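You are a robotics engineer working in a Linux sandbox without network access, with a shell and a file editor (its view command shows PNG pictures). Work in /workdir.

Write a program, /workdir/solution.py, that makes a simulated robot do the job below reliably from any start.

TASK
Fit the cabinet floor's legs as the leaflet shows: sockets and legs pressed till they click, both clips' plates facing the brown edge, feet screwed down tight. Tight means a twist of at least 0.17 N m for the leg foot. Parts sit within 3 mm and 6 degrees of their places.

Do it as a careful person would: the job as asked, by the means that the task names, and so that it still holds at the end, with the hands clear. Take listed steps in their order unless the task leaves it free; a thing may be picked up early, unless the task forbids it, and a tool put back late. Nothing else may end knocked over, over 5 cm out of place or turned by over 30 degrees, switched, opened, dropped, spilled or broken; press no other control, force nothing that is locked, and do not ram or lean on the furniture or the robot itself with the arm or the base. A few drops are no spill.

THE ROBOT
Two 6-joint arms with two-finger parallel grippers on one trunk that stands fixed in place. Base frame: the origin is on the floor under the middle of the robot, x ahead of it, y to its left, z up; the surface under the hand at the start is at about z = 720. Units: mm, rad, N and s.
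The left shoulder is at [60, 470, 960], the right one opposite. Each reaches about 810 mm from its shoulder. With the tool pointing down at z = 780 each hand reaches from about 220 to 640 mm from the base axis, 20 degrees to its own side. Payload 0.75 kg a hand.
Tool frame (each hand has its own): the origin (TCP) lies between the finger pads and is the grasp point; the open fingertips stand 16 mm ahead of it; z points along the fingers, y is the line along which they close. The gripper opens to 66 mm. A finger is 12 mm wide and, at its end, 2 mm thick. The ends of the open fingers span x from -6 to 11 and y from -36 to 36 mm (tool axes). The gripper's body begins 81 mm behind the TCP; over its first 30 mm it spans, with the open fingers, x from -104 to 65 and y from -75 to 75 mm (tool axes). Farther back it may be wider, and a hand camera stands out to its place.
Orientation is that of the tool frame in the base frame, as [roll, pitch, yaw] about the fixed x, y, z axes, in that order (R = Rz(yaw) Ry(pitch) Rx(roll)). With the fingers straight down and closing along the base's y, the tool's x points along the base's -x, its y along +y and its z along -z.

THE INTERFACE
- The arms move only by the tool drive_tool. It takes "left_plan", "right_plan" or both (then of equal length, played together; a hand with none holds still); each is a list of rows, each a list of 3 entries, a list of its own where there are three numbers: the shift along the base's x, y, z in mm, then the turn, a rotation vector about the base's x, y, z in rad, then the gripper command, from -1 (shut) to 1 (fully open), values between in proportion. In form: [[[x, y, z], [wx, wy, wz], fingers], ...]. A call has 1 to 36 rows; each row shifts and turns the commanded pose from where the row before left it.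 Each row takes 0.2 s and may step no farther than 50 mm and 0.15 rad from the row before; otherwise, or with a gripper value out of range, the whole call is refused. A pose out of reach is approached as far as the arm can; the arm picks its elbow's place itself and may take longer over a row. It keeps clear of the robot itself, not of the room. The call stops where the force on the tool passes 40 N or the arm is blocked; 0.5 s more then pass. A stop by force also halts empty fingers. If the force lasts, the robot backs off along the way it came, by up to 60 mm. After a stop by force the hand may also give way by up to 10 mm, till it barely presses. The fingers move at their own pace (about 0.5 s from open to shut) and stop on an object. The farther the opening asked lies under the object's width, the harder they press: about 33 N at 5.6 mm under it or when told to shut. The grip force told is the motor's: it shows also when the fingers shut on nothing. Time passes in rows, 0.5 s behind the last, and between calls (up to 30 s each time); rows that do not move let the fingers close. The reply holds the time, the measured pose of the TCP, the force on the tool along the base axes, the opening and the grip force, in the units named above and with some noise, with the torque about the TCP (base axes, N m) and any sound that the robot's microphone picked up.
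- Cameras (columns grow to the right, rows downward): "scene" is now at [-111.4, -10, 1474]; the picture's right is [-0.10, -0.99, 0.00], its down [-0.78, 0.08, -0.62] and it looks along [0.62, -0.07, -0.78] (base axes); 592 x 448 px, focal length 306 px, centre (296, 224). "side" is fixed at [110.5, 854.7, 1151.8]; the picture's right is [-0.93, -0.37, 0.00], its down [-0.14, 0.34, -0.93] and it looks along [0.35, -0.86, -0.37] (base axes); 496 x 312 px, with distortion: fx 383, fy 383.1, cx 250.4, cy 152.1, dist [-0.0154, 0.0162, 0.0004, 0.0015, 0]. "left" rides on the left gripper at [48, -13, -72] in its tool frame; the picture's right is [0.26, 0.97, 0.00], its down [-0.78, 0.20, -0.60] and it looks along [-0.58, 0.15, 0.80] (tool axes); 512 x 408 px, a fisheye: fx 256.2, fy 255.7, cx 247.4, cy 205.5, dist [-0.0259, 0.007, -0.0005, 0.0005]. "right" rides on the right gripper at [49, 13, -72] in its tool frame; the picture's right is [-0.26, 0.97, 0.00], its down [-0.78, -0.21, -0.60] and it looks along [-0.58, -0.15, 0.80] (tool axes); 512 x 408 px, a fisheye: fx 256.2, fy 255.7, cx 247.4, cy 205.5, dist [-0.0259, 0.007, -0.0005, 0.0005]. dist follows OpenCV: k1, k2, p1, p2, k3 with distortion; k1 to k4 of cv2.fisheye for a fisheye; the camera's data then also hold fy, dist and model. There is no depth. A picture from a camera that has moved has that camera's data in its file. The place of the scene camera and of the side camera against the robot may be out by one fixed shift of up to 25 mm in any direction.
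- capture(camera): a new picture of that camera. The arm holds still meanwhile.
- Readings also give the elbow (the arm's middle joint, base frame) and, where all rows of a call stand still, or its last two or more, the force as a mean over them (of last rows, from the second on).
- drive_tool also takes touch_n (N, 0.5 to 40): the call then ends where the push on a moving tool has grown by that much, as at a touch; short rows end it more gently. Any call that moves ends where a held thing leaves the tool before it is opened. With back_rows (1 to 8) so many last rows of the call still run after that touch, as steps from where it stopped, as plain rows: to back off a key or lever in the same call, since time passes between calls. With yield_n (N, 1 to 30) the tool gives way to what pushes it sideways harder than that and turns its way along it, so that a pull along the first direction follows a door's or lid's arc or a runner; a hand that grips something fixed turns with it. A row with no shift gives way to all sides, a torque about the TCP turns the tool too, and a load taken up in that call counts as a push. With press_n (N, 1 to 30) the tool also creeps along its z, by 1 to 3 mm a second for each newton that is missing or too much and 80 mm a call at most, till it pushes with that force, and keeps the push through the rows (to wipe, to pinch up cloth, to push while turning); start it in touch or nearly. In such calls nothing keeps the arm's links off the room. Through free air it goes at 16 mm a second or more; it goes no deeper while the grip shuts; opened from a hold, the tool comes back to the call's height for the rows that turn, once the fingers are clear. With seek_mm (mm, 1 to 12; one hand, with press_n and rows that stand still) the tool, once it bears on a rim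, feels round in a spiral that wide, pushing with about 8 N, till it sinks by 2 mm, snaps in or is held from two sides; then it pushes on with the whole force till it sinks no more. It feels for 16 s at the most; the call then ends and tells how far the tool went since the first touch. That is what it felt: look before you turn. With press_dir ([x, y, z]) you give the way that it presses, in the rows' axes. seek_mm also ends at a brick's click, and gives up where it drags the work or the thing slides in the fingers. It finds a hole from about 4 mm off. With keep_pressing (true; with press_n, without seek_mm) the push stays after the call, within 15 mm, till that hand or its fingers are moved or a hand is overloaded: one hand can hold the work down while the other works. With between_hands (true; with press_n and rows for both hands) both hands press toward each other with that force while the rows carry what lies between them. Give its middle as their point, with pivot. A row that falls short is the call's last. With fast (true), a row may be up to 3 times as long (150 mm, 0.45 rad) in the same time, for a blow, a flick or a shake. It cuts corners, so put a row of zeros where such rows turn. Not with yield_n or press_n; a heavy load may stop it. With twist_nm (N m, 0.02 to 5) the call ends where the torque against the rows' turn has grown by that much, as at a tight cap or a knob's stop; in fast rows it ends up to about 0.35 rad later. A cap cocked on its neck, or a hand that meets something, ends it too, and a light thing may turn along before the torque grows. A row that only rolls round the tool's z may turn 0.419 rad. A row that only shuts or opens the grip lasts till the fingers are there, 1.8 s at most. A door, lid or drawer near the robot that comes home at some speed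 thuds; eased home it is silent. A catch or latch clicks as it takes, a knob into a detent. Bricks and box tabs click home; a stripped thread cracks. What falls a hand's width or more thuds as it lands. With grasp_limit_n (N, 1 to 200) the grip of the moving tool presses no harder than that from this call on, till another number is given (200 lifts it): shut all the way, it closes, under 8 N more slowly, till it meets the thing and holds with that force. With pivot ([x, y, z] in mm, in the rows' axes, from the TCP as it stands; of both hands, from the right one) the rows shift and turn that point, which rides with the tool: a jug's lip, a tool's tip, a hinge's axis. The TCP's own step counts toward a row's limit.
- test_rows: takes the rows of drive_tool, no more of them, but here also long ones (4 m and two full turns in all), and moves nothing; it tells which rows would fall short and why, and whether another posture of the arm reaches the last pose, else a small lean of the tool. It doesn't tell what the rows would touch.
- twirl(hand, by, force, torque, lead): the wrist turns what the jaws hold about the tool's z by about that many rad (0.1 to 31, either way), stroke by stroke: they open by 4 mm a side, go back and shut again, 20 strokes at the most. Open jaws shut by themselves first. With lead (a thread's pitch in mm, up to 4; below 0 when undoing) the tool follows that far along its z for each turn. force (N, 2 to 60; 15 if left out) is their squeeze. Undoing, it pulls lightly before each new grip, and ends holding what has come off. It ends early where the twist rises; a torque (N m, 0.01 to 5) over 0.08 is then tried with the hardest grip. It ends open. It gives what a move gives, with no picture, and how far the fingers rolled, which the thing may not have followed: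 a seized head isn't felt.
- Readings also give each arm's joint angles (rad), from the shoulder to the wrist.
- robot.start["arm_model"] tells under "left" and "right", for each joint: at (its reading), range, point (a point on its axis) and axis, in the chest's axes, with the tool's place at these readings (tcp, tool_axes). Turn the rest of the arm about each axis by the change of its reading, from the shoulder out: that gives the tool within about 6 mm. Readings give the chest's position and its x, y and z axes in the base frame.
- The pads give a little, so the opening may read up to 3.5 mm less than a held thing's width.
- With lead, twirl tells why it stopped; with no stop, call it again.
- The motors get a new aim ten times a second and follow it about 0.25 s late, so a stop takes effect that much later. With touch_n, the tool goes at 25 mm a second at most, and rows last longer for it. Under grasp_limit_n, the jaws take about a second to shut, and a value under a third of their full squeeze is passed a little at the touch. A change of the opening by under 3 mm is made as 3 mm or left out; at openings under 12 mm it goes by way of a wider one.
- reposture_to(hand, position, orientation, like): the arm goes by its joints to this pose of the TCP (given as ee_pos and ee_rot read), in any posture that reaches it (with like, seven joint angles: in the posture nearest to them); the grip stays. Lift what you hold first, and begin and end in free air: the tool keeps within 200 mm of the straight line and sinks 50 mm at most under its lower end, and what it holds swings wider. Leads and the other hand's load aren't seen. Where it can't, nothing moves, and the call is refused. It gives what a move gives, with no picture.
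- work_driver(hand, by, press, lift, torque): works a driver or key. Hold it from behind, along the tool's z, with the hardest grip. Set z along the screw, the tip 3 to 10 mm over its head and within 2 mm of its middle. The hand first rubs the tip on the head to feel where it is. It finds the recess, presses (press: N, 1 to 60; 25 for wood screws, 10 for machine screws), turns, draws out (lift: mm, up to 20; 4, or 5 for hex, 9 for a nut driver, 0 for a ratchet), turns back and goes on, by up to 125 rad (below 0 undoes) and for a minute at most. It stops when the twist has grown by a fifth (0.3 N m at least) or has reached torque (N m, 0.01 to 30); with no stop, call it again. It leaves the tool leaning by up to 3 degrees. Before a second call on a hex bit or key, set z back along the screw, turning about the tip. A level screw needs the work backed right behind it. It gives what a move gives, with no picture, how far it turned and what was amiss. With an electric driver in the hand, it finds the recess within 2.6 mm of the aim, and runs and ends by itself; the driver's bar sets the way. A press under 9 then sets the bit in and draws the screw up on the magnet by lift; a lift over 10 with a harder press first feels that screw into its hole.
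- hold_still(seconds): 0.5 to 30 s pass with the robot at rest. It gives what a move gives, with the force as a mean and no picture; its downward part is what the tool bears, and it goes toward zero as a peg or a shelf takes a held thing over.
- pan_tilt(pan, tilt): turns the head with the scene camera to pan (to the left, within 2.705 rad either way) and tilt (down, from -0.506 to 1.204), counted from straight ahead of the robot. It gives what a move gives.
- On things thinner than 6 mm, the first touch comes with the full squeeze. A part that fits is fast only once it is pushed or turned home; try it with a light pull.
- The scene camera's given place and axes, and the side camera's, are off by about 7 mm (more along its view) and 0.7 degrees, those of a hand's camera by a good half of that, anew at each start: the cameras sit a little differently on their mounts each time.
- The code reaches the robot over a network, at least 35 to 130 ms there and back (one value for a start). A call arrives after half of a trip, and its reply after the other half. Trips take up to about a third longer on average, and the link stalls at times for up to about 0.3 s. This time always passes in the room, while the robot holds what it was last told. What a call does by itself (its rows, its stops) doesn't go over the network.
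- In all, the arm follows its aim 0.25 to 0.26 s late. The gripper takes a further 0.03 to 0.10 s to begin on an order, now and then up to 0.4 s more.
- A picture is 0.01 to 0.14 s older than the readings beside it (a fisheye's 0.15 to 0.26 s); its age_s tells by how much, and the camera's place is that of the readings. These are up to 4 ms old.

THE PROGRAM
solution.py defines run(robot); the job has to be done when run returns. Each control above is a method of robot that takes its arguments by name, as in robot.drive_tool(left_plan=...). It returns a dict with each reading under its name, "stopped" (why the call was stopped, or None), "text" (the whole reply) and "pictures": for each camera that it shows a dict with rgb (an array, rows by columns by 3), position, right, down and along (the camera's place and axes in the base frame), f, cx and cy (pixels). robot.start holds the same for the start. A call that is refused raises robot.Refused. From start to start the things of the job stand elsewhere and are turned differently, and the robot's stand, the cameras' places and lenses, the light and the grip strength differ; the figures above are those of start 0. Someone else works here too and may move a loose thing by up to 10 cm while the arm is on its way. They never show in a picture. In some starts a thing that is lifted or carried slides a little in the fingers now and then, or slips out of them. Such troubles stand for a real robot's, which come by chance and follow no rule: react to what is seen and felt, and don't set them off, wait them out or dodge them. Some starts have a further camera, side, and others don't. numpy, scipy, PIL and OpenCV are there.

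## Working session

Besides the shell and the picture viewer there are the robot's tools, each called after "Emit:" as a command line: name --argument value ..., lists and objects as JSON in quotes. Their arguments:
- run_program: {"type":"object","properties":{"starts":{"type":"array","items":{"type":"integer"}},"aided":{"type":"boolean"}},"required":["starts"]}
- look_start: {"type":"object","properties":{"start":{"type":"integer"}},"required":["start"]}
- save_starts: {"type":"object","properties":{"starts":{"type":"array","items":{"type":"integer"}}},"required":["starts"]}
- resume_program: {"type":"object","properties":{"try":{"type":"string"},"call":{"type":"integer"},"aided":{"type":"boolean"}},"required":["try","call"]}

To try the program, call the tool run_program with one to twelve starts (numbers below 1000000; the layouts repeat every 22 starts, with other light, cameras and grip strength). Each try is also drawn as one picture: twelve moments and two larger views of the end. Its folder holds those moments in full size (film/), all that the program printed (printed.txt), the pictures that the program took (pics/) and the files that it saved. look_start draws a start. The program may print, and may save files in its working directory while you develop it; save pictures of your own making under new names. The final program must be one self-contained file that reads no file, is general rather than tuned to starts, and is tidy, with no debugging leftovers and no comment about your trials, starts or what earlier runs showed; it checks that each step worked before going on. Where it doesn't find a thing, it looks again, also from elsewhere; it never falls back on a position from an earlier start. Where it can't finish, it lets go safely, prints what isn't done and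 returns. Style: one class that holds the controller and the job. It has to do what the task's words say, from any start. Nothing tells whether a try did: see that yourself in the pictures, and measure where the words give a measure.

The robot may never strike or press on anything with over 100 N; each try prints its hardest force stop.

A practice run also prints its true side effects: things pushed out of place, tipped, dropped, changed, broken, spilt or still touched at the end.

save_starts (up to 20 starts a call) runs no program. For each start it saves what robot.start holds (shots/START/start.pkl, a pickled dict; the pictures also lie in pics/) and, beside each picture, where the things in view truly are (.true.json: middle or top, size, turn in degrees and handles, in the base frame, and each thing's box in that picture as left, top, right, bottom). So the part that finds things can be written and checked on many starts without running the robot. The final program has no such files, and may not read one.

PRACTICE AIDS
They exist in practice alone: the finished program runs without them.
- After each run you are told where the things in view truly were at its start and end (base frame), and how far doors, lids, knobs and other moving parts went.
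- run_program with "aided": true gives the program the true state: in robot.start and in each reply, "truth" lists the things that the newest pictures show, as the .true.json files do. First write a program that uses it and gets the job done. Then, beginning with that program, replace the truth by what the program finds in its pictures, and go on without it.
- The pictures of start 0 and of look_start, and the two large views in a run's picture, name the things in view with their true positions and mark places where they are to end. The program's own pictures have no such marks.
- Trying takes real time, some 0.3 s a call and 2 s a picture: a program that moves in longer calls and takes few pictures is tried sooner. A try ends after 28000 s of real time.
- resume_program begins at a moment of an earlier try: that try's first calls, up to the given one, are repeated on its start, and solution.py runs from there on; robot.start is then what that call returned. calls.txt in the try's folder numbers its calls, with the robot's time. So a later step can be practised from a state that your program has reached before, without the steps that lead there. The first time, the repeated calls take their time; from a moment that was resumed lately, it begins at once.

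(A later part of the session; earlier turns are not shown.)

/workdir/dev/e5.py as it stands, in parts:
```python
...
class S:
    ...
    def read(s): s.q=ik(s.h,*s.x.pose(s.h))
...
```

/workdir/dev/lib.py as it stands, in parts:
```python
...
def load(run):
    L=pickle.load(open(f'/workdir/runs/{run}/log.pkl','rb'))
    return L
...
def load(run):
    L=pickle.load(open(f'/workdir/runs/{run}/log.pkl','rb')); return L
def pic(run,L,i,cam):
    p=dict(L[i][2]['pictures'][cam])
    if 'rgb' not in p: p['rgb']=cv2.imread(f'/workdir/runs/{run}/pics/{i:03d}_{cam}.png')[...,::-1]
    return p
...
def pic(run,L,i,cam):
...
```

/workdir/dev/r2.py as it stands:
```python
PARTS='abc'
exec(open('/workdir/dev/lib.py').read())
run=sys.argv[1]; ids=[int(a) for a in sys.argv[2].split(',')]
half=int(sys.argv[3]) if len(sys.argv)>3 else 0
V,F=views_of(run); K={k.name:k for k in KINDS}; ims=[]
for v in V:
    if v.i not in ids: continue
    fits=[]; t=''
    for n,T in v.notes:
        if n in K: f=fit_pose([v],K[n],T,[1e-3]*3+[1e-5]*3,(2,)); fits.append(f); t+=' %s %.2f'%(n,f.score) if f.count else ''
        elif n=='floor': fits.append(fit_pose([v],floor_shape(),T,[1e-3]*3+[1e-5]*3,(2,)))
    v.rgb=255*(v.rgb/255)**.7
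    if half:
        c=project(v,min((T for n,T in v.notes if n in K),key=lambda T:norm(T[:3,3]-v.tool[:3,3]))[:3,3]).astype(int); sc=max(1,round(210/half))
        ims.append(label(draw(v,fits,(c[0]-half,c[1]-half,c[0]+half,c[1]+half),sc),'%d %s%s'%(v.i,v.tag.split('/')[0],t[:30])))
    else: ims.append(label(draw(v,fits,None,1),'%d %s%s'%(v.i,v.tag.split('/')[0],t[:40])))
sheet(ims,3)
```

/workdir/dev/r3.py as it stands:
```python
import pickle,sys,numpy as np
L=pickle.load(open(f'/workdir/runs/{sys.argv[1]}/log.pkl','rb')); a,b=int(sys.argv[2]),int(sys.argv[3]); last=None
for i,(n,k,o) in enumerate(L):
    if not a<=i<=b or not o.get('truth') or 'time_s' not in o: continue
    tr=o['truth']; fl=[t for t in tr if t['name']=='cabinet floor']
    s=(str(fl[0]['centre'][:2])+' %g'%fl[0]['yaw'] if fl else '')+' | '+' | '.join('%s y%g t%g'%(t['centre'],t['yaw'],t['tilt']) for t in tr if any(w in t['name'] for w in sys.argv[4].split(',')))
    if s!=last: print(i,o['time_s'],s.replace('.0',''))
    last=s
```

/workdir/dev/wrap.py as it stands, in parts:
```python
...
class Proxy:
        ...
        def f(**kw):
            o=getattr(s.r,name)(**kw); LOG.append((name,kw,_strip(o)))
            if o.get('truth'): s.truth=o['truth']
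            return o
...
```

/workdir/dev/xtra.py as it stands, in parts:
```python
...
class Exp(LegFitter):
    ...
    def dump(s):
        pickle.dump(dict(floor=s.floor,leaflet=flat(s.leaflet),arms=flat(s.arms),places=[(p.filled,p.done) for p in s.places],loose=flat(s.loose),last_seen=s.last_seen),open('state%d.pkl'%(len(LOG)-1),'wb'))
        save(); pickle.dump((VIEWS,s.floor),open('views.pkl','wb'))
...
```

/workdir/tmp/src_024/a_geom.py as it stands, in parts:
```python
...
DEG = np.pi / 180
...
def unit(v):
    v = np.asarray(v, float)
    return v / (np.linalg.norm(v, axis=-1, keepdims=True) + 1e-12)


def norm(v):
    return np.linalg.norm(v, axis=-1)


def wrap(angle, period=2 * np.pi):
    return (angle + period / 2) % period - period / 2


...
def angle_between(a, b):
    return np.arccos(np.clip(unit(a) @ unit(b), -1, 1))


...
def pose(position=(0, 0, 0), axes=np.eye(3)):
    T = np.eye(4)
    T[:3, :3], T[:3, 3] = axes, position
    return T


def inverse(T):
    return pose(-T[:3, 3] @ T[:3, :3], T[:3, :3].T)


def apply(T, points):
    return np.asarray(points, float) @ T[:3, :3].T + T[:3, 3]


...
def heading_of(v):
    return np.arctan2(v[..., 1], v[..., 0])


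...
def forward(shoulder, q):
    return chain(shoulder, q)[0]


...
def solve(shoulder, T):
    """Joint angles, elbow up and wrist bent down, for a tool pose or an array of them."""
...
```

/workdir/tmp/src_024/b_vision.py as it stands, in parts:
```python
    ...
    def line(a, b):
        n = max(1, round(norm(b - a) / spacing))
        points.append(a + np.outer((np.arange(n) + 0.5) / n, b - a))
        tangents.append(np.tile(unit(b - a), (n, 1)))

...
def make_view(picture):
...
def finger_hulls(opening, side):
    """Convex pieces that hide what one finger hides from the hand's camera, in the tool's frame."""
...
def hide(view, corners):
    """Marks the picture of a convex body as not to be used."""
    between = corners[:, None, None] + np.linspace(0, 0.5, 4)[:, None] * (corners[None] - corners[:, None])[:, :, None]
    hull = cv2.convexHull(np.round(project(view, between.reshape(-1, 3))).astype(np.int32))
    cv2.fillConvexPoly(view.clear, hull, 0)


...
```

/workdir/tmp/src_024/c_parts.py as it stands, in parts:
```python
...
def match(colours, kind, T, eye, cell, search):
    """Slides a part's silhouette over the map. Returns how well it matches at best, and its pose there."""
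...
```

```bash
cd /workdir && python3 dev/r2.py 024_start17 139,154,164,247,249,261 && python3 dev/r3.py 024_start17 131 262 socket | cut -c1-200
```

```text
131 313.1 [509, -60] -90 | [358, 277, 749] y117 t0 | [446, -200, 757] y90 t1 | [592, 195, 786] y-90 t1 | [582, -200, 757] y90 t0
133 316.9 [509, -60] -90 | [358, 277, 749] y117 t0 | [446, -200, 757] y90 t1 | [414, -113, 826] y-111 t27 | [582, -200, 757] y90 t0
134 322.7 [509, -60] -90 | [358, 277, 749] y117 t0 | [446, -200, 757] y90 t1 | [414, -114, 826] y-111 t27 | [582, -200, 757] y90 t0
136 328.4 [509, -60] -90 | [358, 277, 749] y117 t0 | [446, -200, 757] y90 t1 | [415, -114, 826] y-111 t27 | [582, -200, 757] y90 t0
137 331.0 [509, -60] -90 | [358, 277, 749] y117 t0 | [446, -200, 757] y90 t1 | [585, 84, 790] y-95 t1 | [582, -200, 757] y90 t0
138 332.3 [509, -60] -90 | [358, 277, 749] y117 t0 | [446, -200, 757] y90 t1 | [582, 77, 775] y-97 t0 | [582, -200, 757] y90 t0
140 336.2 [509, -60] -90 | [358, 277, 749] y117 t0 | [446, -200, 757] y90 t1 | [584, 80, 768] y-97 t1 | [582, -200, 757] y90 t0
141 339.6 [509, -60] -90 | [358, 277, 749] y117 t0 | [446, -200, 757] y90 t1 | [583, 81, 768] y-96 t1 | [582, -200, 757] y90 t0
142 342.9 [509, -60] -90 | [358, 277, 749] y117 t0 | [446, -200, 757] y90 t1 | [583, 80, 768] y-96 t1 | [582, -200, 757] y90 t0
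143 345.1 [509, -60] -90 | [358, 277, 749] y117 t0 | [446, -200, 757] y90 t1 | [585, 79, 767] y-96 t0 | [582, -200, 757] y90 t0
144 346.4 [509, -60] -90 | [358, 277, 749] y117 t0 | [446, -200, 757] y90 t1 | [586, 78, 767] y-97 t1 | [582, -200, 757] y90 t0
145 363.2 [509, -59] -90 | [358, 277, 749] y117 t0 | [446, -200, 757] y90 t1 | [589, 78, 765] y-106 t18 | [582, -199, 757] y90 t0
149 369.4 [509, -59] -90 | [358, 277, 749] y117 t0 | [446, -200, 757] y90 t1 | [588, 78, 765] y-106 t18 | [582, -199, 757] y90 t0
150 371.0 [509, -59] -90 | [358, 277, 749] y117 t0 | [446, -200, 757] y90 t1 | [588, 78, 765] y-105 t18 | [582, -199, 757] y90 t0
152 374.3 [509, -59] -90 | [358, 277, 749] y117 t0 | [446, -200, 757] y90 t1 | [589, 77, 765] y-106 t18 | [582, -199, 757] y90 t0
155 379.1 [509, -59] -90 | [358, 277, 749] y117 t0 | [446, -200, 757] y90 t1 | [589, 77, 766] y-108 t17 | [582, -199, 757] y90 t0
156 380.6 [508, -59] -90 | [358, 277, 749] y117 t0 | [446, -200, 757] y90 t1 | [589, 78, 766] y-108 t17 | [582, -199, 757] y90 t0
157 382.2 [508, -59] -90 | [358, 277, 749] y117 t0 | [446, -200, 757] y90 t1 | [589, 77, 765] y-108 t18 | [582, -199, 757] y90 t0
159 385.4 [508, -59] -90 | [358, 277, 749] y117 t0 | [446, -200, 757] y90 t1 | [589, 77, 765] y-108 t19 | [582, -199, 757] y90 t0
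163 391.6 [509, -59] -90 | [358, 277, 749] y117 t0 | [446, -200, 757] y90 t1 | [590, 77, 766] y-108 t19 | [582, -200, 757] y90 t0
165 395.8 [507, -59] -89 | [358, 277, 749] y117 t0 | [446, -200, 757] y91 t1 | [588, 78, 766] y-108 t17 | [582, -199, 757] y91 t0
166 397.3 [507, -59] -89 | [358, 277, 749] y117 t0 | [446, -200, 757] y91 t1 | [587, 78, 766] y-108 t16 | [582, -199, 757] y91 t0
169 402.2 [507, -59] -89 | [358, 277, 749] y117 t0 | [446, -200, 757] y91 t1 | [587, 77, 766] y-108 t16 | [582, -199, 757] y91 t0
171 404.9 [507, -59] -89 | [358, 277, 749] y117 t0 | [446, -200, 757] y91 t1 | [587, 77, 765] y-109 t16 | [582, -199, 757] y91 t0
172 406.5 [508, -59] -90 | [358, 277, 749] y117 t0 | [446, -200, 757] y90 t1 | [589, 76, 771] y-108 t13 | [582, -199, 757] y90 t0
174 408.9 [511, -66] -92 | [358, 277, 749] y117 t0 | [444, -204, 757] y88 t1 | [600, 88, 778] y-105 t5 | [579, -208, 757] y88 t0
175 410.5 [511, -66] -92 | [358, 277, 749] y117 t0 | [444, -204, 757] y88 t1 | [596, 83, 774] y-108 t1 | [579, -208, 757] y88 t0
177 412.5 [511, -66] -92 | [358, 277, 749] y117 t0 | [444, -204, 757] y88 t1 | [596, 83, 774] y-107 t1 | [579, -208, 757] y88 t0
180 417.2 [511, -66] -92 | [358, 277, 749] y117 t0 | [444, -204, 757] y88 t1 | [597, 83, 773] y-107 t1 | [579, -208, 757] y88 t0
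182 420.3 [511, -66] -92 | [358, 277, 749] y117 t0 | [444, -204, 757] y88 t1 | [597, 84, 772] y-107 t1 | [579, -208, 757] y88 t0
183 421.1 [511, -66] -92 | [358, 277, 749] y117 t0 | [444, -204, 757] y88 t1 | [598, 84, 772] y-106 t1 | [579, -208, 757] y88 t0
184 422.6 [511, -66] -92 | [358, 277, 749] y117 t0 | [444, -204, 757] y88 t1 | [598, 83, 777] y-107 t1 | [579, -208, 757] y88 t0
186 424.7 [511, -66] -92 | [358, 277, 749] y117 t0 | [444, -204, 757] y88 t1 | [598, 85, 772] y-107 t3 | [579, -208, 757] y88 t0
187 426.3 [511, -66] -92 | [358, 277, 749] y117 t0 | [444, -204, 757] y88 t1 | [598, 86, 772] y-107 t4 | [579, -208, 757] y88 t0
188 427.8 [511, -66] -92 | [358, 277, 749] y117 t0 | [443, -204, 757] y88 t1 | [598, 86, 772] y-107 t4 | [579, -208, 757] y88 t0
190 431.1 [511, -66] -92 | [358, 277, 749] y117 t0 | [443, -204, 757] y88 t1 | [599, 87, 771] y-106 t5 | [579, -208, 757] y88 t0
191 432.7 [511, -66] -92 | [358, 277, 749] y117 t0 | [443, -204, 757] y88 t1 | [599, 87, 771] y-106 t6 | [579, -208, 757] y88 t0
192 433.9 [511, -66] -92 | [358, 277, 749] y117 t0 | [443, -204, 757] y88 t1 | [600, 88, 771] y-106 t6 | [579, -208, 757] y88 t0
193 435.5 [511, -66] -92 | [358, 277, 749] y117 t0 | [443, -204, 757] y88 t1 | [600, 86, 775] y-107 t0 | [579, -208, 757] y88 t0
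195 438.4 [511, -66] -92 | [358, 277, 749] y117 t0 | [443, -204, 757] y88 t1 | [581, 81, 778] y-107 t1 | [579, -208, 757] y88 t0
196 447.6 [511, -66] -92 | [358, 277, 749] y117 t0 | [443, -204, 757] y88 t1 | [408, 47, 817] y-88 t58 | [579, -208, 757] y88 t0
197 450.9 [511, -66] -92 | [358, 277, 749] y117 t0 | [443, -204, 757] y88 t1 | [451, 20, 799] y-65 t29 | [579, -208, 757] y88 t0
199 452.8 [511, -66] -92 | [358, 277, 749] y117 t0 | [443, -204, 757] y88 t1 | [448, 19, 774] y-66 t30 | [579, -208, 757] y88 t0
200 453.8 [511, -66] -92 | [358, 277, 749] y117 t0 | [443, -204, 757] y88 t1 | [450, 23, 772] y-65 t30 | [579, -208, 757] y88 t0
201 454.7 [511, -66] -92 | [358, 277, 749] y117 t0 | [443, -204, 757] y88 t1 | [450, 20, 774] y-66 t30 | [579, -208, 757] y88 t0
202 455.9 [511, -66] -92 | [358, 277, 749] y117 t0 | [443, -204, 757] y88 t1 | [449, 20, 770] y-66 t30 | [579, -208, 757] y88 t0
203 456.8 [511, -66] -92 | [358, 277, 749] y117 t0 | [443, -204, 757] y88 t1 | [433, 14, 767] y-62 t25 | [579, -208, 757] y88 t0
204 459.0 [511, -66] -92 | [358, 277, 749] y117 t0 | [443, -204, 757] y88 t1 | [430, 19, 767] y-62 t25 | [579, -208, 757] y88 t0
219 493.1 [511, -66] -92 | [357, 278, 750] y117 t0 | [443, -204, 757] y88 t1 | [430, 19, 767] y-62 t25 | [579, -208, 757] y88 t0
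220 494.8 [511, -66] -92 | [358, 276, 791] y117 t1 | [443, -204, 757] y88 t1 | [430, 19, 767] y-62 t25 | [579, -208, 757] y88 t0
222 501.1 [511, -66] -92 | [413, -115, 823] y17 t28 | [443, -204, 757] y88 t1 | [430, 19, 767] y-62 t25 | [579, -208, 757] y88 t0
226 515.7 [511, -66] -92 | [554, 25, 788] y17 t0 | [443, -204, 757] y88 t1 | [430, 19, 767] y-62 t25 | [579, -208, 757] y88 t0
228 517.4 [511, -66] -92 | [547, 17, 773] y16 t0 | [443, -204, 757] y88 t1 | [430, 19, 767] y-62 t25 | [579, -208, 757] y88 t0
229 518.3 [511, -66] -92 | [551, 21, 771] y16 t0 | [443, -204, 757] y88 t1 | [430, 19, 767] y-62 t25 | [579, -208, 757] y88 t0
230 519.5 [511, -66] -92 | [550, 22, 768] y16 t0 | [443, -204, 757] y88 t1 | [430, 19, 767] y-62 t25 | [579, -208, 757] y88 t0
231 520.4 [511, -66] -92 | [550, 22, 768] y16 t3 | [443, -204, 757] y88 t1 | [430, 19, 767] y-62 t25 | [579, -208, 757] y88 t0
232 522.6 [511, -66] -92 | [546, 29, 767] y20 t24 | [443, -204, 757] y88 t1 | [430, 19, 767] y-62 t25 | [579, -208, 757] y88 t0
238 534.7 [511, -66] -92 | [547, 29, 767] y20 t24 | [443, -204, 757] y88 t1 | [430, 19, 767] y-62 t25 | [579, -208, 757] y88 t0
239 536.5 [511, -66] -92 | [544, 30, 800] y20 t23 | [443, -204, 757] y88 t1 | [430, 19, 767] y-62 t25 | [579, -208, 757] y88 t0
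241 539.4 [511, -66] -92 | [414, -115, 827] y26 t27 | [443, -204, 757] y88 t1 | [430, 19, 767] y-62 t25 | [579, -208, 757] y88 t0
242 545.3 [511, -66] -92 | [414, -116, 827] y26 t27 | [443, -204, 757] y88 t1 | [430, 19, 767] y-62 t25 | [579, -208, 757] y88 t0
244 550.8 [511, -66] -92 | [415, -116, 827] y26 t27 | [443, -204, 757] y88 t1 | [430, 19, 767] y-62 t25 | [579, -208, 757] y88 t0
245 555.0 [511, -66] -92 | [586, 84, 791] y93 t0 | [443, -204, 757] y88 t1 | [430, 19, 767] y-62 t25 | [579, -208, 757] y88 t0
246 556.4 [511, -66] -92 | [582, 75, 777] y91 t0 | [443, -204, 757] y88 t1 | [430, 19, 767] y-62 t25 | [579, -208, 757] y88 t0
248 558.1 [511, -66] -92 | [581, 83, 768] y92 t1 | [443, -204, 757] y88 t1 | [430, 19, 767] y-62 t25 | [579, -208, 757] y88 t0
250 559.9 [511, -66] -92 | [583, 79, 772] y91 t0 | [443, -204, 757] y88 t1 | [430, 19, 767] y-62 t25 | [579, -208, 757] y88 t0
252 563.9 [511, -66] -92 | [584, 79, 775] y91 t0 | [443, -204, 757] y88 t1 | [430, 19, 767] y-62 t25 | [579, -208, 757] y88 t0
253 567.3 [511, -66] -92 | [583, 79, 770] y92 t0 | [443, -204, 757] y88 t1 | [430, 19, 767] y-62 t25 | [579, -208, 757] y88 t0
254 570.6 [511, -66] -92 | [583, 79, 770] y91 t0 | [443, -204, 757] y88 t1 | [430, 19, 767] y-62 t25 | [579, -208, 757] y88 t0
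255 574.0 [511, -66] -92 | [583, 80, 770] y91 t0 | [443, -204, 757] y88 t1 | [430, 19, 767] y-62 t25 | [579, -208, 757] y88 t0
256 576.1 [511, -66] -92 | [584, 79, 767] y91 t0 | [443, -204, 757] y88 t1 | [430, 19, 767] y-62 t25 | [579, -208, 757] y88 t0
257 577.5 [511, -66] -92 | [585, 79, 767] y91 t0 | [443, -204, 757] y88 t1 | [430, 19, 767] y-62 t25 | [579, -208, 757] y88 t0
258 594.2 [511, -66] -92 | [585, 78, 768] y91 t1 | [443, -204, 757] y88 t1 | [430, 18, 767] y-62 t25 | [579, -208, 757] y88 t0
259 595.8 [511, -66] -92 | [585, 78, 768] y92 t2 | [443, -204, 757] y88 t1 | [430, 18, 767] y-62 t25 | [579, -208, 757] y88 t0
260 597.0 [511, -66] -92 | [582, 82, 767] y93 t0 | [443, -204, 757] y88 t1 | [430, 19, 767] y-62 t25 | [579, -208, 757] y88 t0
262 598.6 [511, -66] -92 | [584, 86, 769] y93 t1 | [443, -204, 757] y88 t1 | [430, 19, 767] y-62 t25 | [579, -208, 757] y88 t0
```

View /workdir/tmp/a.png

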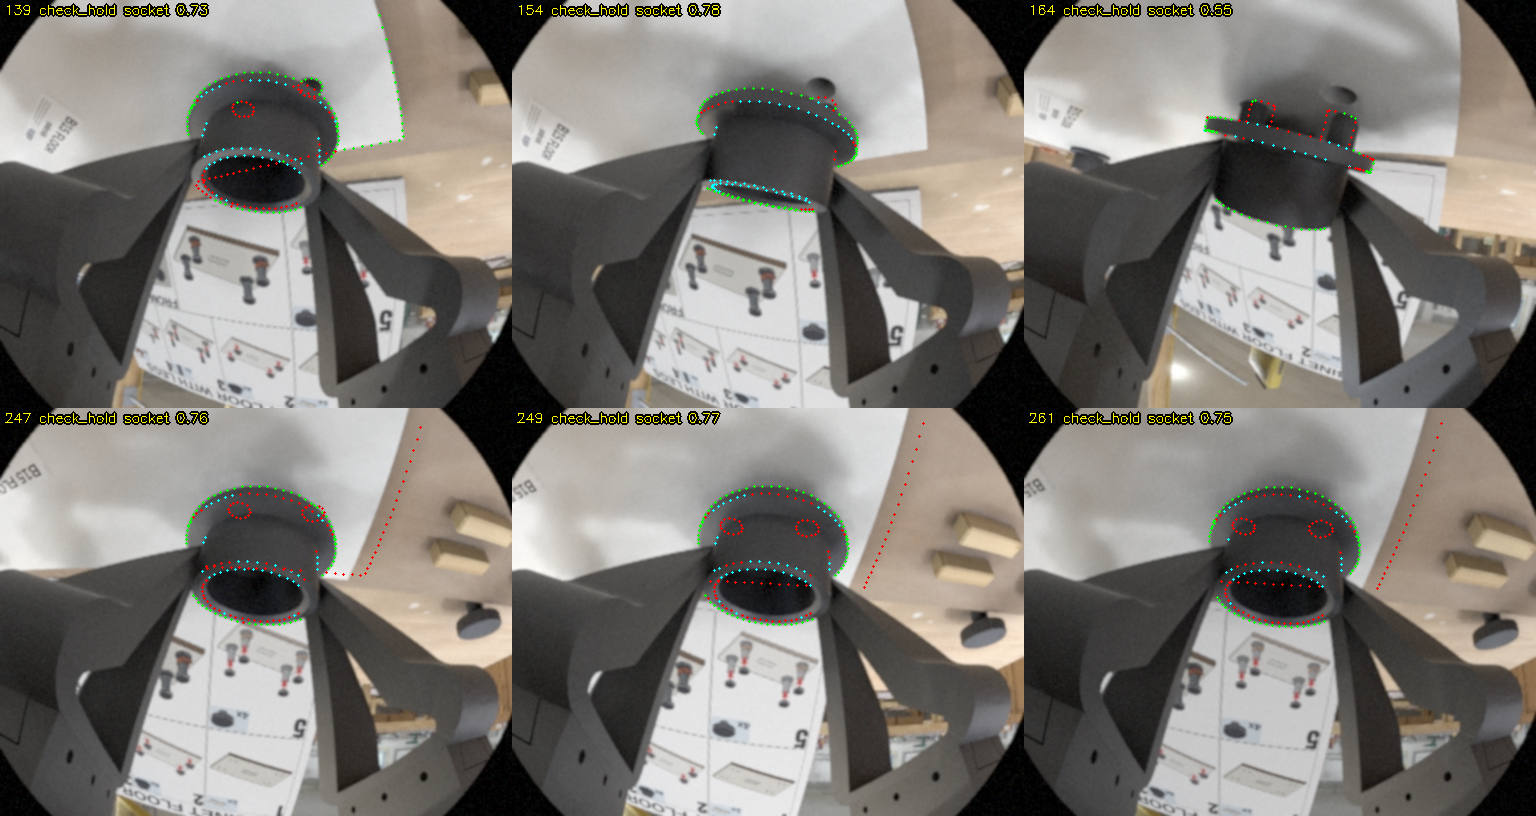

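```bash
cd /workdir && cat > dev/v1.py <<'EOF'
# spin/position error of sockets at the first home_in of each insertion
import pickle,re,glob,sys,numpy as np
for d in sorted(glob.glob('/workdir/runs/%s_start*'%sys.argv[1])):
    L=pickle.load(open(d+'/log.pkl','rb')); peg=None; out=[]
    for l in open(d+'/out.txt'):
        m=re.match(r'\[(\d+)\]\s+(.*)',l)
        if not m: continue
        i,t=int(m[1]),m[2]
        if t.startswith('== '): cur=t.split()[1:3]
        if t.startswith('pegs'): w=t.split(); peg=(i,float(w[2]),float(w[4]),float(w[6]))
        if t.startswith('home') and peg:
            o=L[i][2]; h='left' if 'left_plan' in L[i][1] else 'right'; p=np.array(o[h+'_ee_pos'])
            s=min((x for x in o['truth'] if 'socket' in x['name']),key=lambda x:np.linalg.norm(x['centre']-p)); f=[x for x in o['truth'] if x['name']=='cabinet floor'][0]
            e=(s['yaw']-f['yaw']+90)%180-90
            out.append('%s[%d]d%.1f e%+.0f%s'%(cur[1],peg[0],peg[2],e,'***' if abs(e)>2.5 else '')); peg=None
    print(d.split('/')[-1],' | '.join(out))
EOF
python3 dev/v1.py 024; python3 dev/v1.py 021; python3 dev/r2.py 024_start17 135,224,243 70
```

```text
024_start11 3[88]d1.3 e+0 | 1[129]d1.3 e+0 | 2[161]d1.0 e+0 | 0[209]d1.3 e+2
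024_start13 3[86]d1.2 e+1 | 1[120]d0.8 e+0 | 2[151]d1.2 e+0 | 0[187]d1.2 e-1
024_start14 3[97]d1.0 e+0 | 1[126]d1.1 e+0 | 2[156]d0.9 e+1 | 0[190]d1.5 e-2
024_start15 3[81]d0.9 e+0 | 1[114]d1.2 e+0 | 2[141]d1.1 e+0 | 0[174]d1.2 e+0
024_start16 3[103]d1.0 e+0 | 1[135]d0.9 e+0 | 2[164]d1.1 e+0 | 0[202]d1.2 e+0
024_start17 3[82]d1.2 e-2 | 1[108]d1.0 e-1 | 2[136]d0.6 e-6*** | 2[244]d1.0 e+3*** | 2[312]d0.9 e+1 | 2[378]d0.9 e+2 | 2[467]d0.9 e+3*** | 2[529]d0.8 e+2 | 2[595]d0.9 e+2 | 2[664]d0.7 e+1 | 0[696]d0.9 e+0
024_start18 3[85]d1.1 e+0 | 1[118]d0.8 e-1 | 2[157]d1.5 e+3*** | 0[185]d1.0 e+0
024_start19 3[87]d0.9 e+0 | 1[121]d1.1 e+0 | 2[157]d1.2 e+1 | 0[215]d1.3 e+4***
024_start20 3[78]d1.3 e-1 | 1[128]d1.4 e+1 | 2[188]d1.4 e+5*** | 0[221]d1.2 e+1
024_start21 3[80]d1.1 e+1 | 1[113]d1.1 e+0 | 2[152]d1.3 e+1 | 0[182]d0.9 e+0
024_start23 3[90]d1.3 e+2 | 1[126]d1.1 e-1 | 2[156]d1.1 e+1 | 0[186]d1.3 e+0
024_start8 3[82]d1.0 e+1 | 1[114]d0.9 e+0 | 2[147]d1.1 e+0 | 0[175]d1.3 e-2
021_start0 3[80]d1.2 e-1 | 1[109]d1.0 e+0 | 2[143]d1.1 e+0 | 0[178]d0.9 e+1
021_start10 3[118]d1.0 e+0 | 1[153]d1.1 e-1 | 2[181]d0.8 e+0 | 0[212]d1.0 e+1
021_start12 3[79]d1.0 e+4*** | 3[165]d0.8 e+0 | 3[295]d1.2 e+9*** | 3[430]d0.9 e+6*** | 3[534]d0.9 e+5*** | 3[616]d0.8 e+5***
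021_start14 3[78]d1.0 e+1 | 1[113]d1.0 e+1 | 2[143]d1.0 e-1 | 2[224]d1.2 e-1 | 0[294]d1.0 e-1 | 0[339]d1.0 e-39***
021_start2 3[112]d1.0 e+0 | 1[159]d1.1 e+0 | 2[204]d1.2 e-1 | 0[238]d1.2 e+1
021_start3 3[80]d1.1 e+1 | 1[163]d1.1 e+0 | 2[195]d1.2 e+0 | 0[228]d1.2 e-4*** | 0[310]d1.1 e+0
021_start4 3[81]d1.0 e+0 | 1[163]d0.9 e+0 | 2[194]d0.9 e+0 | 0[223]d1.0 e+0
021_start5 3[81]d0.8 e+1 | 1[181]d1.1 e+0 | 2[293]d0.9 e-1 | 0[325]d1.1 e+1
021_start6 3[77]d1.1 e+1 | 1[115]d1.0 e+0 | 2[147]d1.1 e+0 | 0[178]d1.2 e-1 | 0[215]d1.0 e-2 | 0[288]d1.1 e-3*** | 0[368]d1.1 e-2 | 0[496]d1.1 e+1 | 0[597]d0.9 e-2 | 0[669]d1.0 e+1 | 0[784]d1.0 e+0 | 0[870]d0.9 e-3*** | 0[993]d1.2 e-1
021_start7 3[131]d0.8 e+0 | 1[166]d1.0 e+1 | 2[201]d0.9 e-1 | 0[236]d1.0 e+0
021_start8 3[89]d1.1 e+0 | 1[122]d1.2 e-1 | 2[154]d1.1 e-1 | 0[191]d1.1 e+0
021_start9 3[82]d1.2 e+0 | 1[134]d1.1 e+0 | 2[170]d1.1 e+0 | 0[203]d0.9 e-1
```

```bash
cd /workdir && cat > dev/v2.py <<'EOF'
# peg sighting views: estimated vs true yaw
PARTS='abc'
exec(open('/workdir/dev/lib.py').read())
import itertools
rows=[]; ims=[]
for d in sorted(glob.glob('/workdir/runs/02[14]_start*')):
    run=d.split('/')[-1]; L=load(run); V,F=pickle.load(open(d+'/views.pkl','rb'))
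    for i,h,tool,T,op,tag,notes in V:
        if not tag.startswith('find_pegs'): continue
        n=dict(notes); S=n['socket']; P=n['prior']
        t=min((x for x in L[i][2]['truth'] if 'socket' in x['name']),key=lambda x:norm(x['centre']-S[:3,3]))
        v=make_view(pic(run,L,i,h)); v.T,v.tool=T,tool
        for side in (1,-1):
            for c in finger_hulls(op,side): hide(v,apply(tool,c))
        rows.append(dict(run=run,i=i,view=v,S=S,P=P,t=t))
for r in rows: r['view']=vars(r['view'])
pickle.dump(rows,open('/workdir/tmp/pegs.pkl','wb'))
print(len(rows))
for r in rows[:12]:
    S=r['S']; print(r['run'],r['i'],r['t']['yaw'],r['t']['tilt'],[round(wrap(heading_of(S[:3,k])-r['t']['yaw']*DEG,np.pi)/DEG,1) for k in (0,1)],round(angle_between(S[:3,2],Z)/DEG,1),{k:v for k,v in r['t'].items() if k not in('box','name','yaw','tilt')})
EOF
python3 dev/v2.py
```

```text
212
021_start0 80 -36.0 42 [np.float64(74.0), np.float64(0.7)] 41.9 {'centre': [398.0, -1.0, 820.0], 'size': [55.0, 55.0, 35.0], 'foot_top_z': [781.0, 859.0]}
021_start0 109 -77.0 35 [np.float64(85.8), np.float64(1.2)] 35.1 {'centre': [401.0, -2.0, 821.0], 'size': [55.0, 55.0, 35.0], 'foot_top_z': [787.0, 854.0]}
021_start0 143 54.0 42 [np.float64(88.1), np.float64(0.0)] 41.7 {'centre': [361.0, -65.0, 822.0], 'size': [55.0, 55.0, 35.0], 'foot_top_z': [789.0, 854.0]}
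021_start0 174 -10.0 42 [np.float64(84.3), np.float64(1.1)] 41.9 {'centre': [399.0, -81.0, 824.0], 'size': [55.0, 55.0, 35.0], 'foot_top_z': [789.0, 859.0]}
021_start0 176 -154.0 43 [np.float64(-75.1), np.float64(-1.0)] 43.2 {'centre': [401.0, -78.0, 818.0], 'size': [55.0, 55.0, 35.0], 'foot_top_z': [779.0, 856.0]}
021_start0 178 -142.0 42 [np.float64(-73.2), np.float64(-0.7)] 42.9 {'centre': [399.0, -79.0, 820.0], 'size': [55.0, 55.0, 35.0], 'foot_top_z': [781.0, 859.0]}
021_start10 116 46.0 43 [np.float64(-83.9), np.float64(0.3)] 43.0 {'centre': [411.0, 49.0, 822.0], 'size': [55.0, 55.0, 35.0], 'foot_top_z': [788.0, 857.0]}
021_start10 118 84.0 42 [np.float64(-73.6), np.float64(0.5)] 41.6 {'centre': [417.0, 40.0, 815.0], 'size': [55.0, 55.0, 35.0], 'foot_top_z': [776.0, 853.0]}
021_start10 151 -1.0 42 [np.float64(-87.7), np.float64(1.4)] 41.5 {'centre': [451.0, 61.0, 820.0], 'size': [55.0, 55.0, 35.0], 'foot_top_z': [788.0, 851.0]}
021_start10 153 -37.0 42 [np.float64(74.1), np.float64(0.9)] 42.0 {'centre': [452.0, 59.0, 816.0], 'size': [55.0, 55.0, 35.0], 'foot_top_z': [777.0, 855.0]}
021_start10 181 73.0 41 [np.float64(81.1), np.float64(1.4)] 40.9 {'centre': [414.0, -2.0, 824.0], 'size': [55.0, 55.0, 35.0], 'foot_top_z': [788.0, 860.0]}
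021_start10 212 -145.0 42 [np.float64(-72.8), np.float64(0.3)] 42.2 {'centre': [446.0, -18.0, 820.0], 'size': [55.0, 55.0, 35.0], 'foot_top_z': [781.0, 859.0]}
```

View /workdir/tmp/a.png

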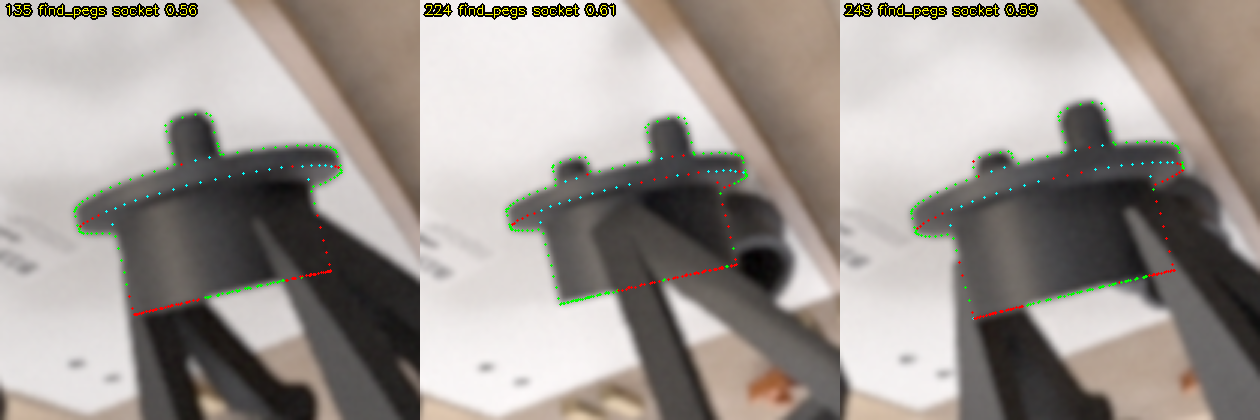

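```bash
cd /workdir && cat > dev/v3.py <<'EOF'
PARTS='abc'
exec(open('/workdir/dev/lib.py').read())
rows=pickle.load(open('/workdir/tmp/pegs.pkl','rb')); out=[]
for r in rows:
    S=r['S']; v=Record(**r['view'])
    yaw=r['t']['yaw']*DEG; n=np.array([-np.sin(yaw),np.cos(yaw),0]); line=unit(np.cross(n,S[:3,2]))
    e=wrap(np.arctan2(-line@S[:3,0],line@S[:3,1]),np.pi)/DEG
    sight=apply(inverse(S),v.T[:3,3]); ask=np.arccos(abs(sight[1])/norm(sight[:2]))/DEG
    out.append((ask,e,r['run'],r['i'],np.arcsin(sight[2]/norm(sight))/DEG))
out.sort()
A=np.array([o[:2] for o in out])
for lo in range(0,90,10):
    m=(A[:,0]>=lo)&(A[:,0]<lo+10); print(lo,m.sum(),'rms %.1f'%np.sqrt((A[m,1]**2).mean()),'mean %.1f'%A[m,1].mean(),' '.join('%s/%d:%.0f'%(o[2].replace('_start','_'),o[3],o[1]) for o in out if lo<=o[0]<lo+10 and abs(o[1])>2.5 and lo<60))
print(np.percentile([o[4] for o in out],[0,10,50,90,100]))
EOF
python3 dev/v3.py; for a in "20 170 200" "19 205 225" "18 150 165"; do set -- $a; awk -v a=$2 -v b=$3 '{n=substr($1,2)+0} n>=a&&n<=b' runs/024_start$1/out.txt | sed 's/  */ /g' | cut -c1-130; echo; done
```

```text
0 9 rms 0.4 mean -0.1 
10 19 rms 0.6 mean 0.2 
20 20 rms 0.7 mean -0.1 
30 24 rms 0.8 mean 0.2 
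40 67 rms 0.8 mean 0.0 024_20/127:3
50 27 rms 2.3 mean -0.8 021_5/291:-4 021_5/215:-4 021_5/249:-3 021_5/281:-4 021_5/273:-4 021_5/241:-5
60 16 rms 2.2 mean -0.3 
70 11 rms 2.6 mean -0.3 
80 19 rms 2.2 mean 0.4 
[ 4.11  6.12  8.25 10.88 19.57]
[170] pick True score 0.66 [-0.07 -1.99 0.01 -0.31 0.49 0.24] 39.7
[170] == socket 2 real 577 held
[171] hold 0.73 [ 0.58 0.37 -1.14 -0.3 -0.05 0.11]
[172] SETBACK the socket slipped out of the fingers
[174] == socket 2 real 584 
[174] search
[176] stock +socket(16 265 -1 t23 h151 q1.6 k0.0)
[176] searched short 0
[176] next 1.6s left cost 1.2 socket(-181 230 -14 t3 h2 q1.7 k0.0) lean 20 op 60 -> goal [ 68. 140. 7.] tilt 0 tool head 13 lean 2
[183] pick True score 0.73 [-0.76 -2.26 1.68 0.24 -1.14 0.02] 40.6
[183] == socket 2 real 606 held
[184] hold 0.70 [ 0.12 0.21 -0.33 -0.02 -0.13 0.01]
[188] pegs spin 4.5 doubt 1.4 merit 8.7 rival -2.0 score 0.73 True [ 1.3 -0.1 -0. ]
[188] insert head 8 lean 20 strain 0.0
[191] hold 0.72 [-0.01 0.01 0.16 0.22 -0.38 -0.08]
[191] floor 0.93 44 [-0.39 0.27 -0.66] [-0.07 0.15 -0.01] 
[196] home 5 [-0.24 0.15 -0.8 ] 0.3
[197] sink 7 [ 0.02 1.21 -0.34] F [-6.3 3.9 6.9]
[198] sink 3 [ 1.07 1.29 -0.81] F [-5.6 3.3 9.7]
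[199] seek [ 2.07 2.18 -6.71] F [ 5.6 -3.8 7.7] [0.6, 0.9, -5.8]
[199] inserted 6.7
[200] push 6 [-0.98 2.82 3.58] F [ 0.9 -1.3 15.2] 

[206] pick True score 0.84 [-0.87 0.46 -0.69 0.84 0.44 -0.27] 40.2
[206] == socket 0 real 735 held
[207] hold 0.76 [ 0.76 -0.03 -0.68 -0.12 0.28 0.02]
[211] pegs spin -6.4 doubt 4.0 merit 10.2 rival 7.2 score 0.81 True [ 0.1 1.2 -0.7]
[215] pegs spin -0.3 doubt 1.3 merit 9.3 rival -1.8 score 0.66 True [ 0.4 1.4 -0.5]
[215] insert head 7 lean 10 strain 0.0
[218] hold 0.77 [ 0.08 0.04 -0.11 0.56 0.46 -0.11]
[218] floor 0.95 110 [-0.97 0.63 0.44] [-0.65 -0.19 -0.05] 
[225] home 7 [ 0.87 -0.41 1.51] 0.4

[153] pegs spin -68.8 doubt 2.0 merit 9.4 rival -0.6 score 0.65 True [-0.1 0.9 -1.8]
[157] pegs spin -1.7 doubt 1.5 merit 9.3 rival -3.3 score 0.65 True [ 0.6 0.9 -3.4]
[157] insert head 10 lean 20 strain 0.4
[160] hold 0.78 [ 0.11 -0. 0. 0.11 0.07 -0.04]
[160] floor 0.93 39 [-1.12 0.46 -0.62] [0.03 0. 0.14] 
[163] home 3 [ 0.08 0.46 -0.57] 0.6
[164] sink 7 [ 0.53 0.75 -0.17] F [-6.1 4.4 5.8]
[165] sink 3 [ 1. -0.65 -3.41] F [-3.7 2.6 4.7]
[165] inserted 3.4
```

```bash
cd /workdir && cat > dev/v4.py <<'EOF'
PARTS='abc'
exec(open('/workdir/dev/lib.py').read())
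for a in sys.argv[1:]:
    run,i0=a.split(':'); i0=int(i0); d='/workdir/runs/'+run; L=load(run); V,F=pickle.load(open(d+'/views.pkl','rb'))
    i,h,tool,T,op,tag,notes=next(v for v in V if v[0]>i0 and v[5].startswith('check_hold'))
    H=inverse(tool)@dict(notes)['socket']
    st=pickle.load(open(sorted(glob.glob(d+'/state*.pkl'))[0],'rb')); arm=[x[1] for x in st['arms'] if x[1]['name']==h][0]; out=[]
    for j in range(i0-6,i+6):
        o=L[j][2]
        if h+'_ee_pos' not in o: continue
        q=solve(arm['shoulder'],pose(o[h+'_ee_pos'],Rotation.from_euler('xyz',o[h+'_ee_rot']).as_matrix()))
        S=forward(arm['shoulder'],q+arm['offsets'])@H
        t=min((x for x in o['truth'] if 'socket' in x['name']),key=lambda x:norm(x['centre']-S[:3,3]))
        yaw=t['yaw']*DEG; n=np.array([-np.sin(yaw),np.cos(yaw),0]); line=unit(np.cross(n,S[:3,2]))
        out.append('%d:%.0f/%.0f(q5 %.0f)'%(j,wrap(np.arctan2(-line@S[:3,0],line@S[:3,1]),np.pi)/DEG,angle_between(S[:3,2],Z)/DEG-t['tilt'],q[5]/DEG))
    print(a,arm['offsets']/DEG,' '.join(out))
EOF
python3 dev/v4.py 024_start17:135 024_start20:187 024_start19:214 024_start18:156 021_start12:79 021_start12:295 021_start3:228 024_start23:89
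```

```text
024_start17:135 [ 1.56 -0.16  0.08 -3.83  1.49  2.12] 129:-0/0(q5 36) 130:-0/0(q5 36) 131:-0/-0(q5 33) 133:-0/-0(q5 53) 134:-0/-0(q5 53) 136:-0/-0(q5 53) 137:-6/-1(q5 12) 138:-7/0(q5 12) 140:-7/-1(q5 12) 141:-6/-1(q5 12) 142:-6/-1(q5 12) 143:-6/1(q5 12) 144:-7/0(q5 12)
024_start20:187 [-3.38  0.52 -0.4   8.38 -0.35 -0.74] 181:2/-0(q5 149) 182:2/-0(q5 149) 183:2/-0(q5 146) 185:2/-0(q5 140) 186:2/-0(q5 140) 188:2/0(q5 140) 189:2/0(q5 -50) 190:2/0(q5 -50) 192:2/0(q5 -50) 193:2/-1(q5 -50) 194:2/-1(q5 -50) 195:6/0(q5 -50) 196:6/-1(q5 -50)
024_start19:214 [ 0.79 -0.12 -0.06 -2.31 -0.64  0.66] 208:1/-0(q5 -110) 209:1/-0(q5 -110) 211:1/-0(q5 -110) 212:0/0(q5 143) 213:0/0(q5 143) 215:0/0(q5 143) 216:1/-1(q5 -51) 217:1/-0(q5 -51) 219:4/-14(q5 -52) 220:5/-14(q5 -52) 221:4/-14(q5 -52) 222:4/-13(q5 -52) 223:4/-15(q5 -52)
024_start18:156 [0.81 0.12 0.13 0.97 2.55 1.04] 150:1/-0(q5 91) 151:1/0(q5 91) 153:1/0(q5 91) 154:1/-0(q5 78) 155:1/-0(q5 78) 157:1/-0(q5 78) 158:1/1(q5 -55) 159:1/0(q5 -55) 161:1/0(q5 -56) 162:1/-0(q5 -55) 163:1/-1(q5 -56) 164:1/-1(q5 -56) 165:1/-1(q5 -55)
021_start12:79 [ 1.23  0.51 -0.89 -1.59 -1.5   1.46] 73:-0/0(q5 -60) 75:1/1(q5 -60) 76:1/1(q5 -60) 78:1/1(q5 -76) 80:1/1(q5 -76) 81:3/0(q5 -57) 82:3/0(q5 -59) 84:3/0(q5 -57) 86:3/-0(q5 -56) 87:3/1(q5 -57) 88:3/0(q5 -56)
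021_start12:295 [ 1.23  0.51 -0.89 -1.59 -1.5   1.46] 289:1/-1(q5 -16) 291:1/0(q5 -7) 292:1/0(q5 -7) 294:0/0(q5 -37) 296:0/0(q5 -37) 297:3/0(q5 -23) 298:3/-0(q5 -24) 300:3/0(q5 -23) 302:3/-0(q5 -23) 303:3/0(q5 -24) 304:3/0(q5 -23)
021_start3:228 [ 0.55 -0.19  0.34  0.19  0.16  0.24] 222:4/-0(q5 19) 224:-0/-0(q5 -91) 225:-1/0(q5 -91) 227:-1/0(q5 -91) 229:-1/0(q5 -91) 230:-4/-0(q5 -128) 231:-4/-1(q5 -130) 233:-4/0(q5 -131) 234:-4/-0(q5 -132) 235:-4/0(q5 -133) 236:-4/0(q5 -133) 237:-3/-0(q5 -133)
024_start23:89 [-1.11 -0.18  0.34  1.81  0.    0.47] 83:1/-0(q5 -80) 84:1/-0(q5 -80) 86:1/-0(q5 -80) 87:2/-0(q5 -124) 88:2/-0(q5 -124) 90:2/-0(q5 -124) 91:1/0(q5 76) 92:2/-1(q5 76) 94:3/-3(q5 76) 95:3/-2(q5 76) 96:3/-2(q5 76) 97:3/-2(q5 76) 98:3/-2(q5 76)
```

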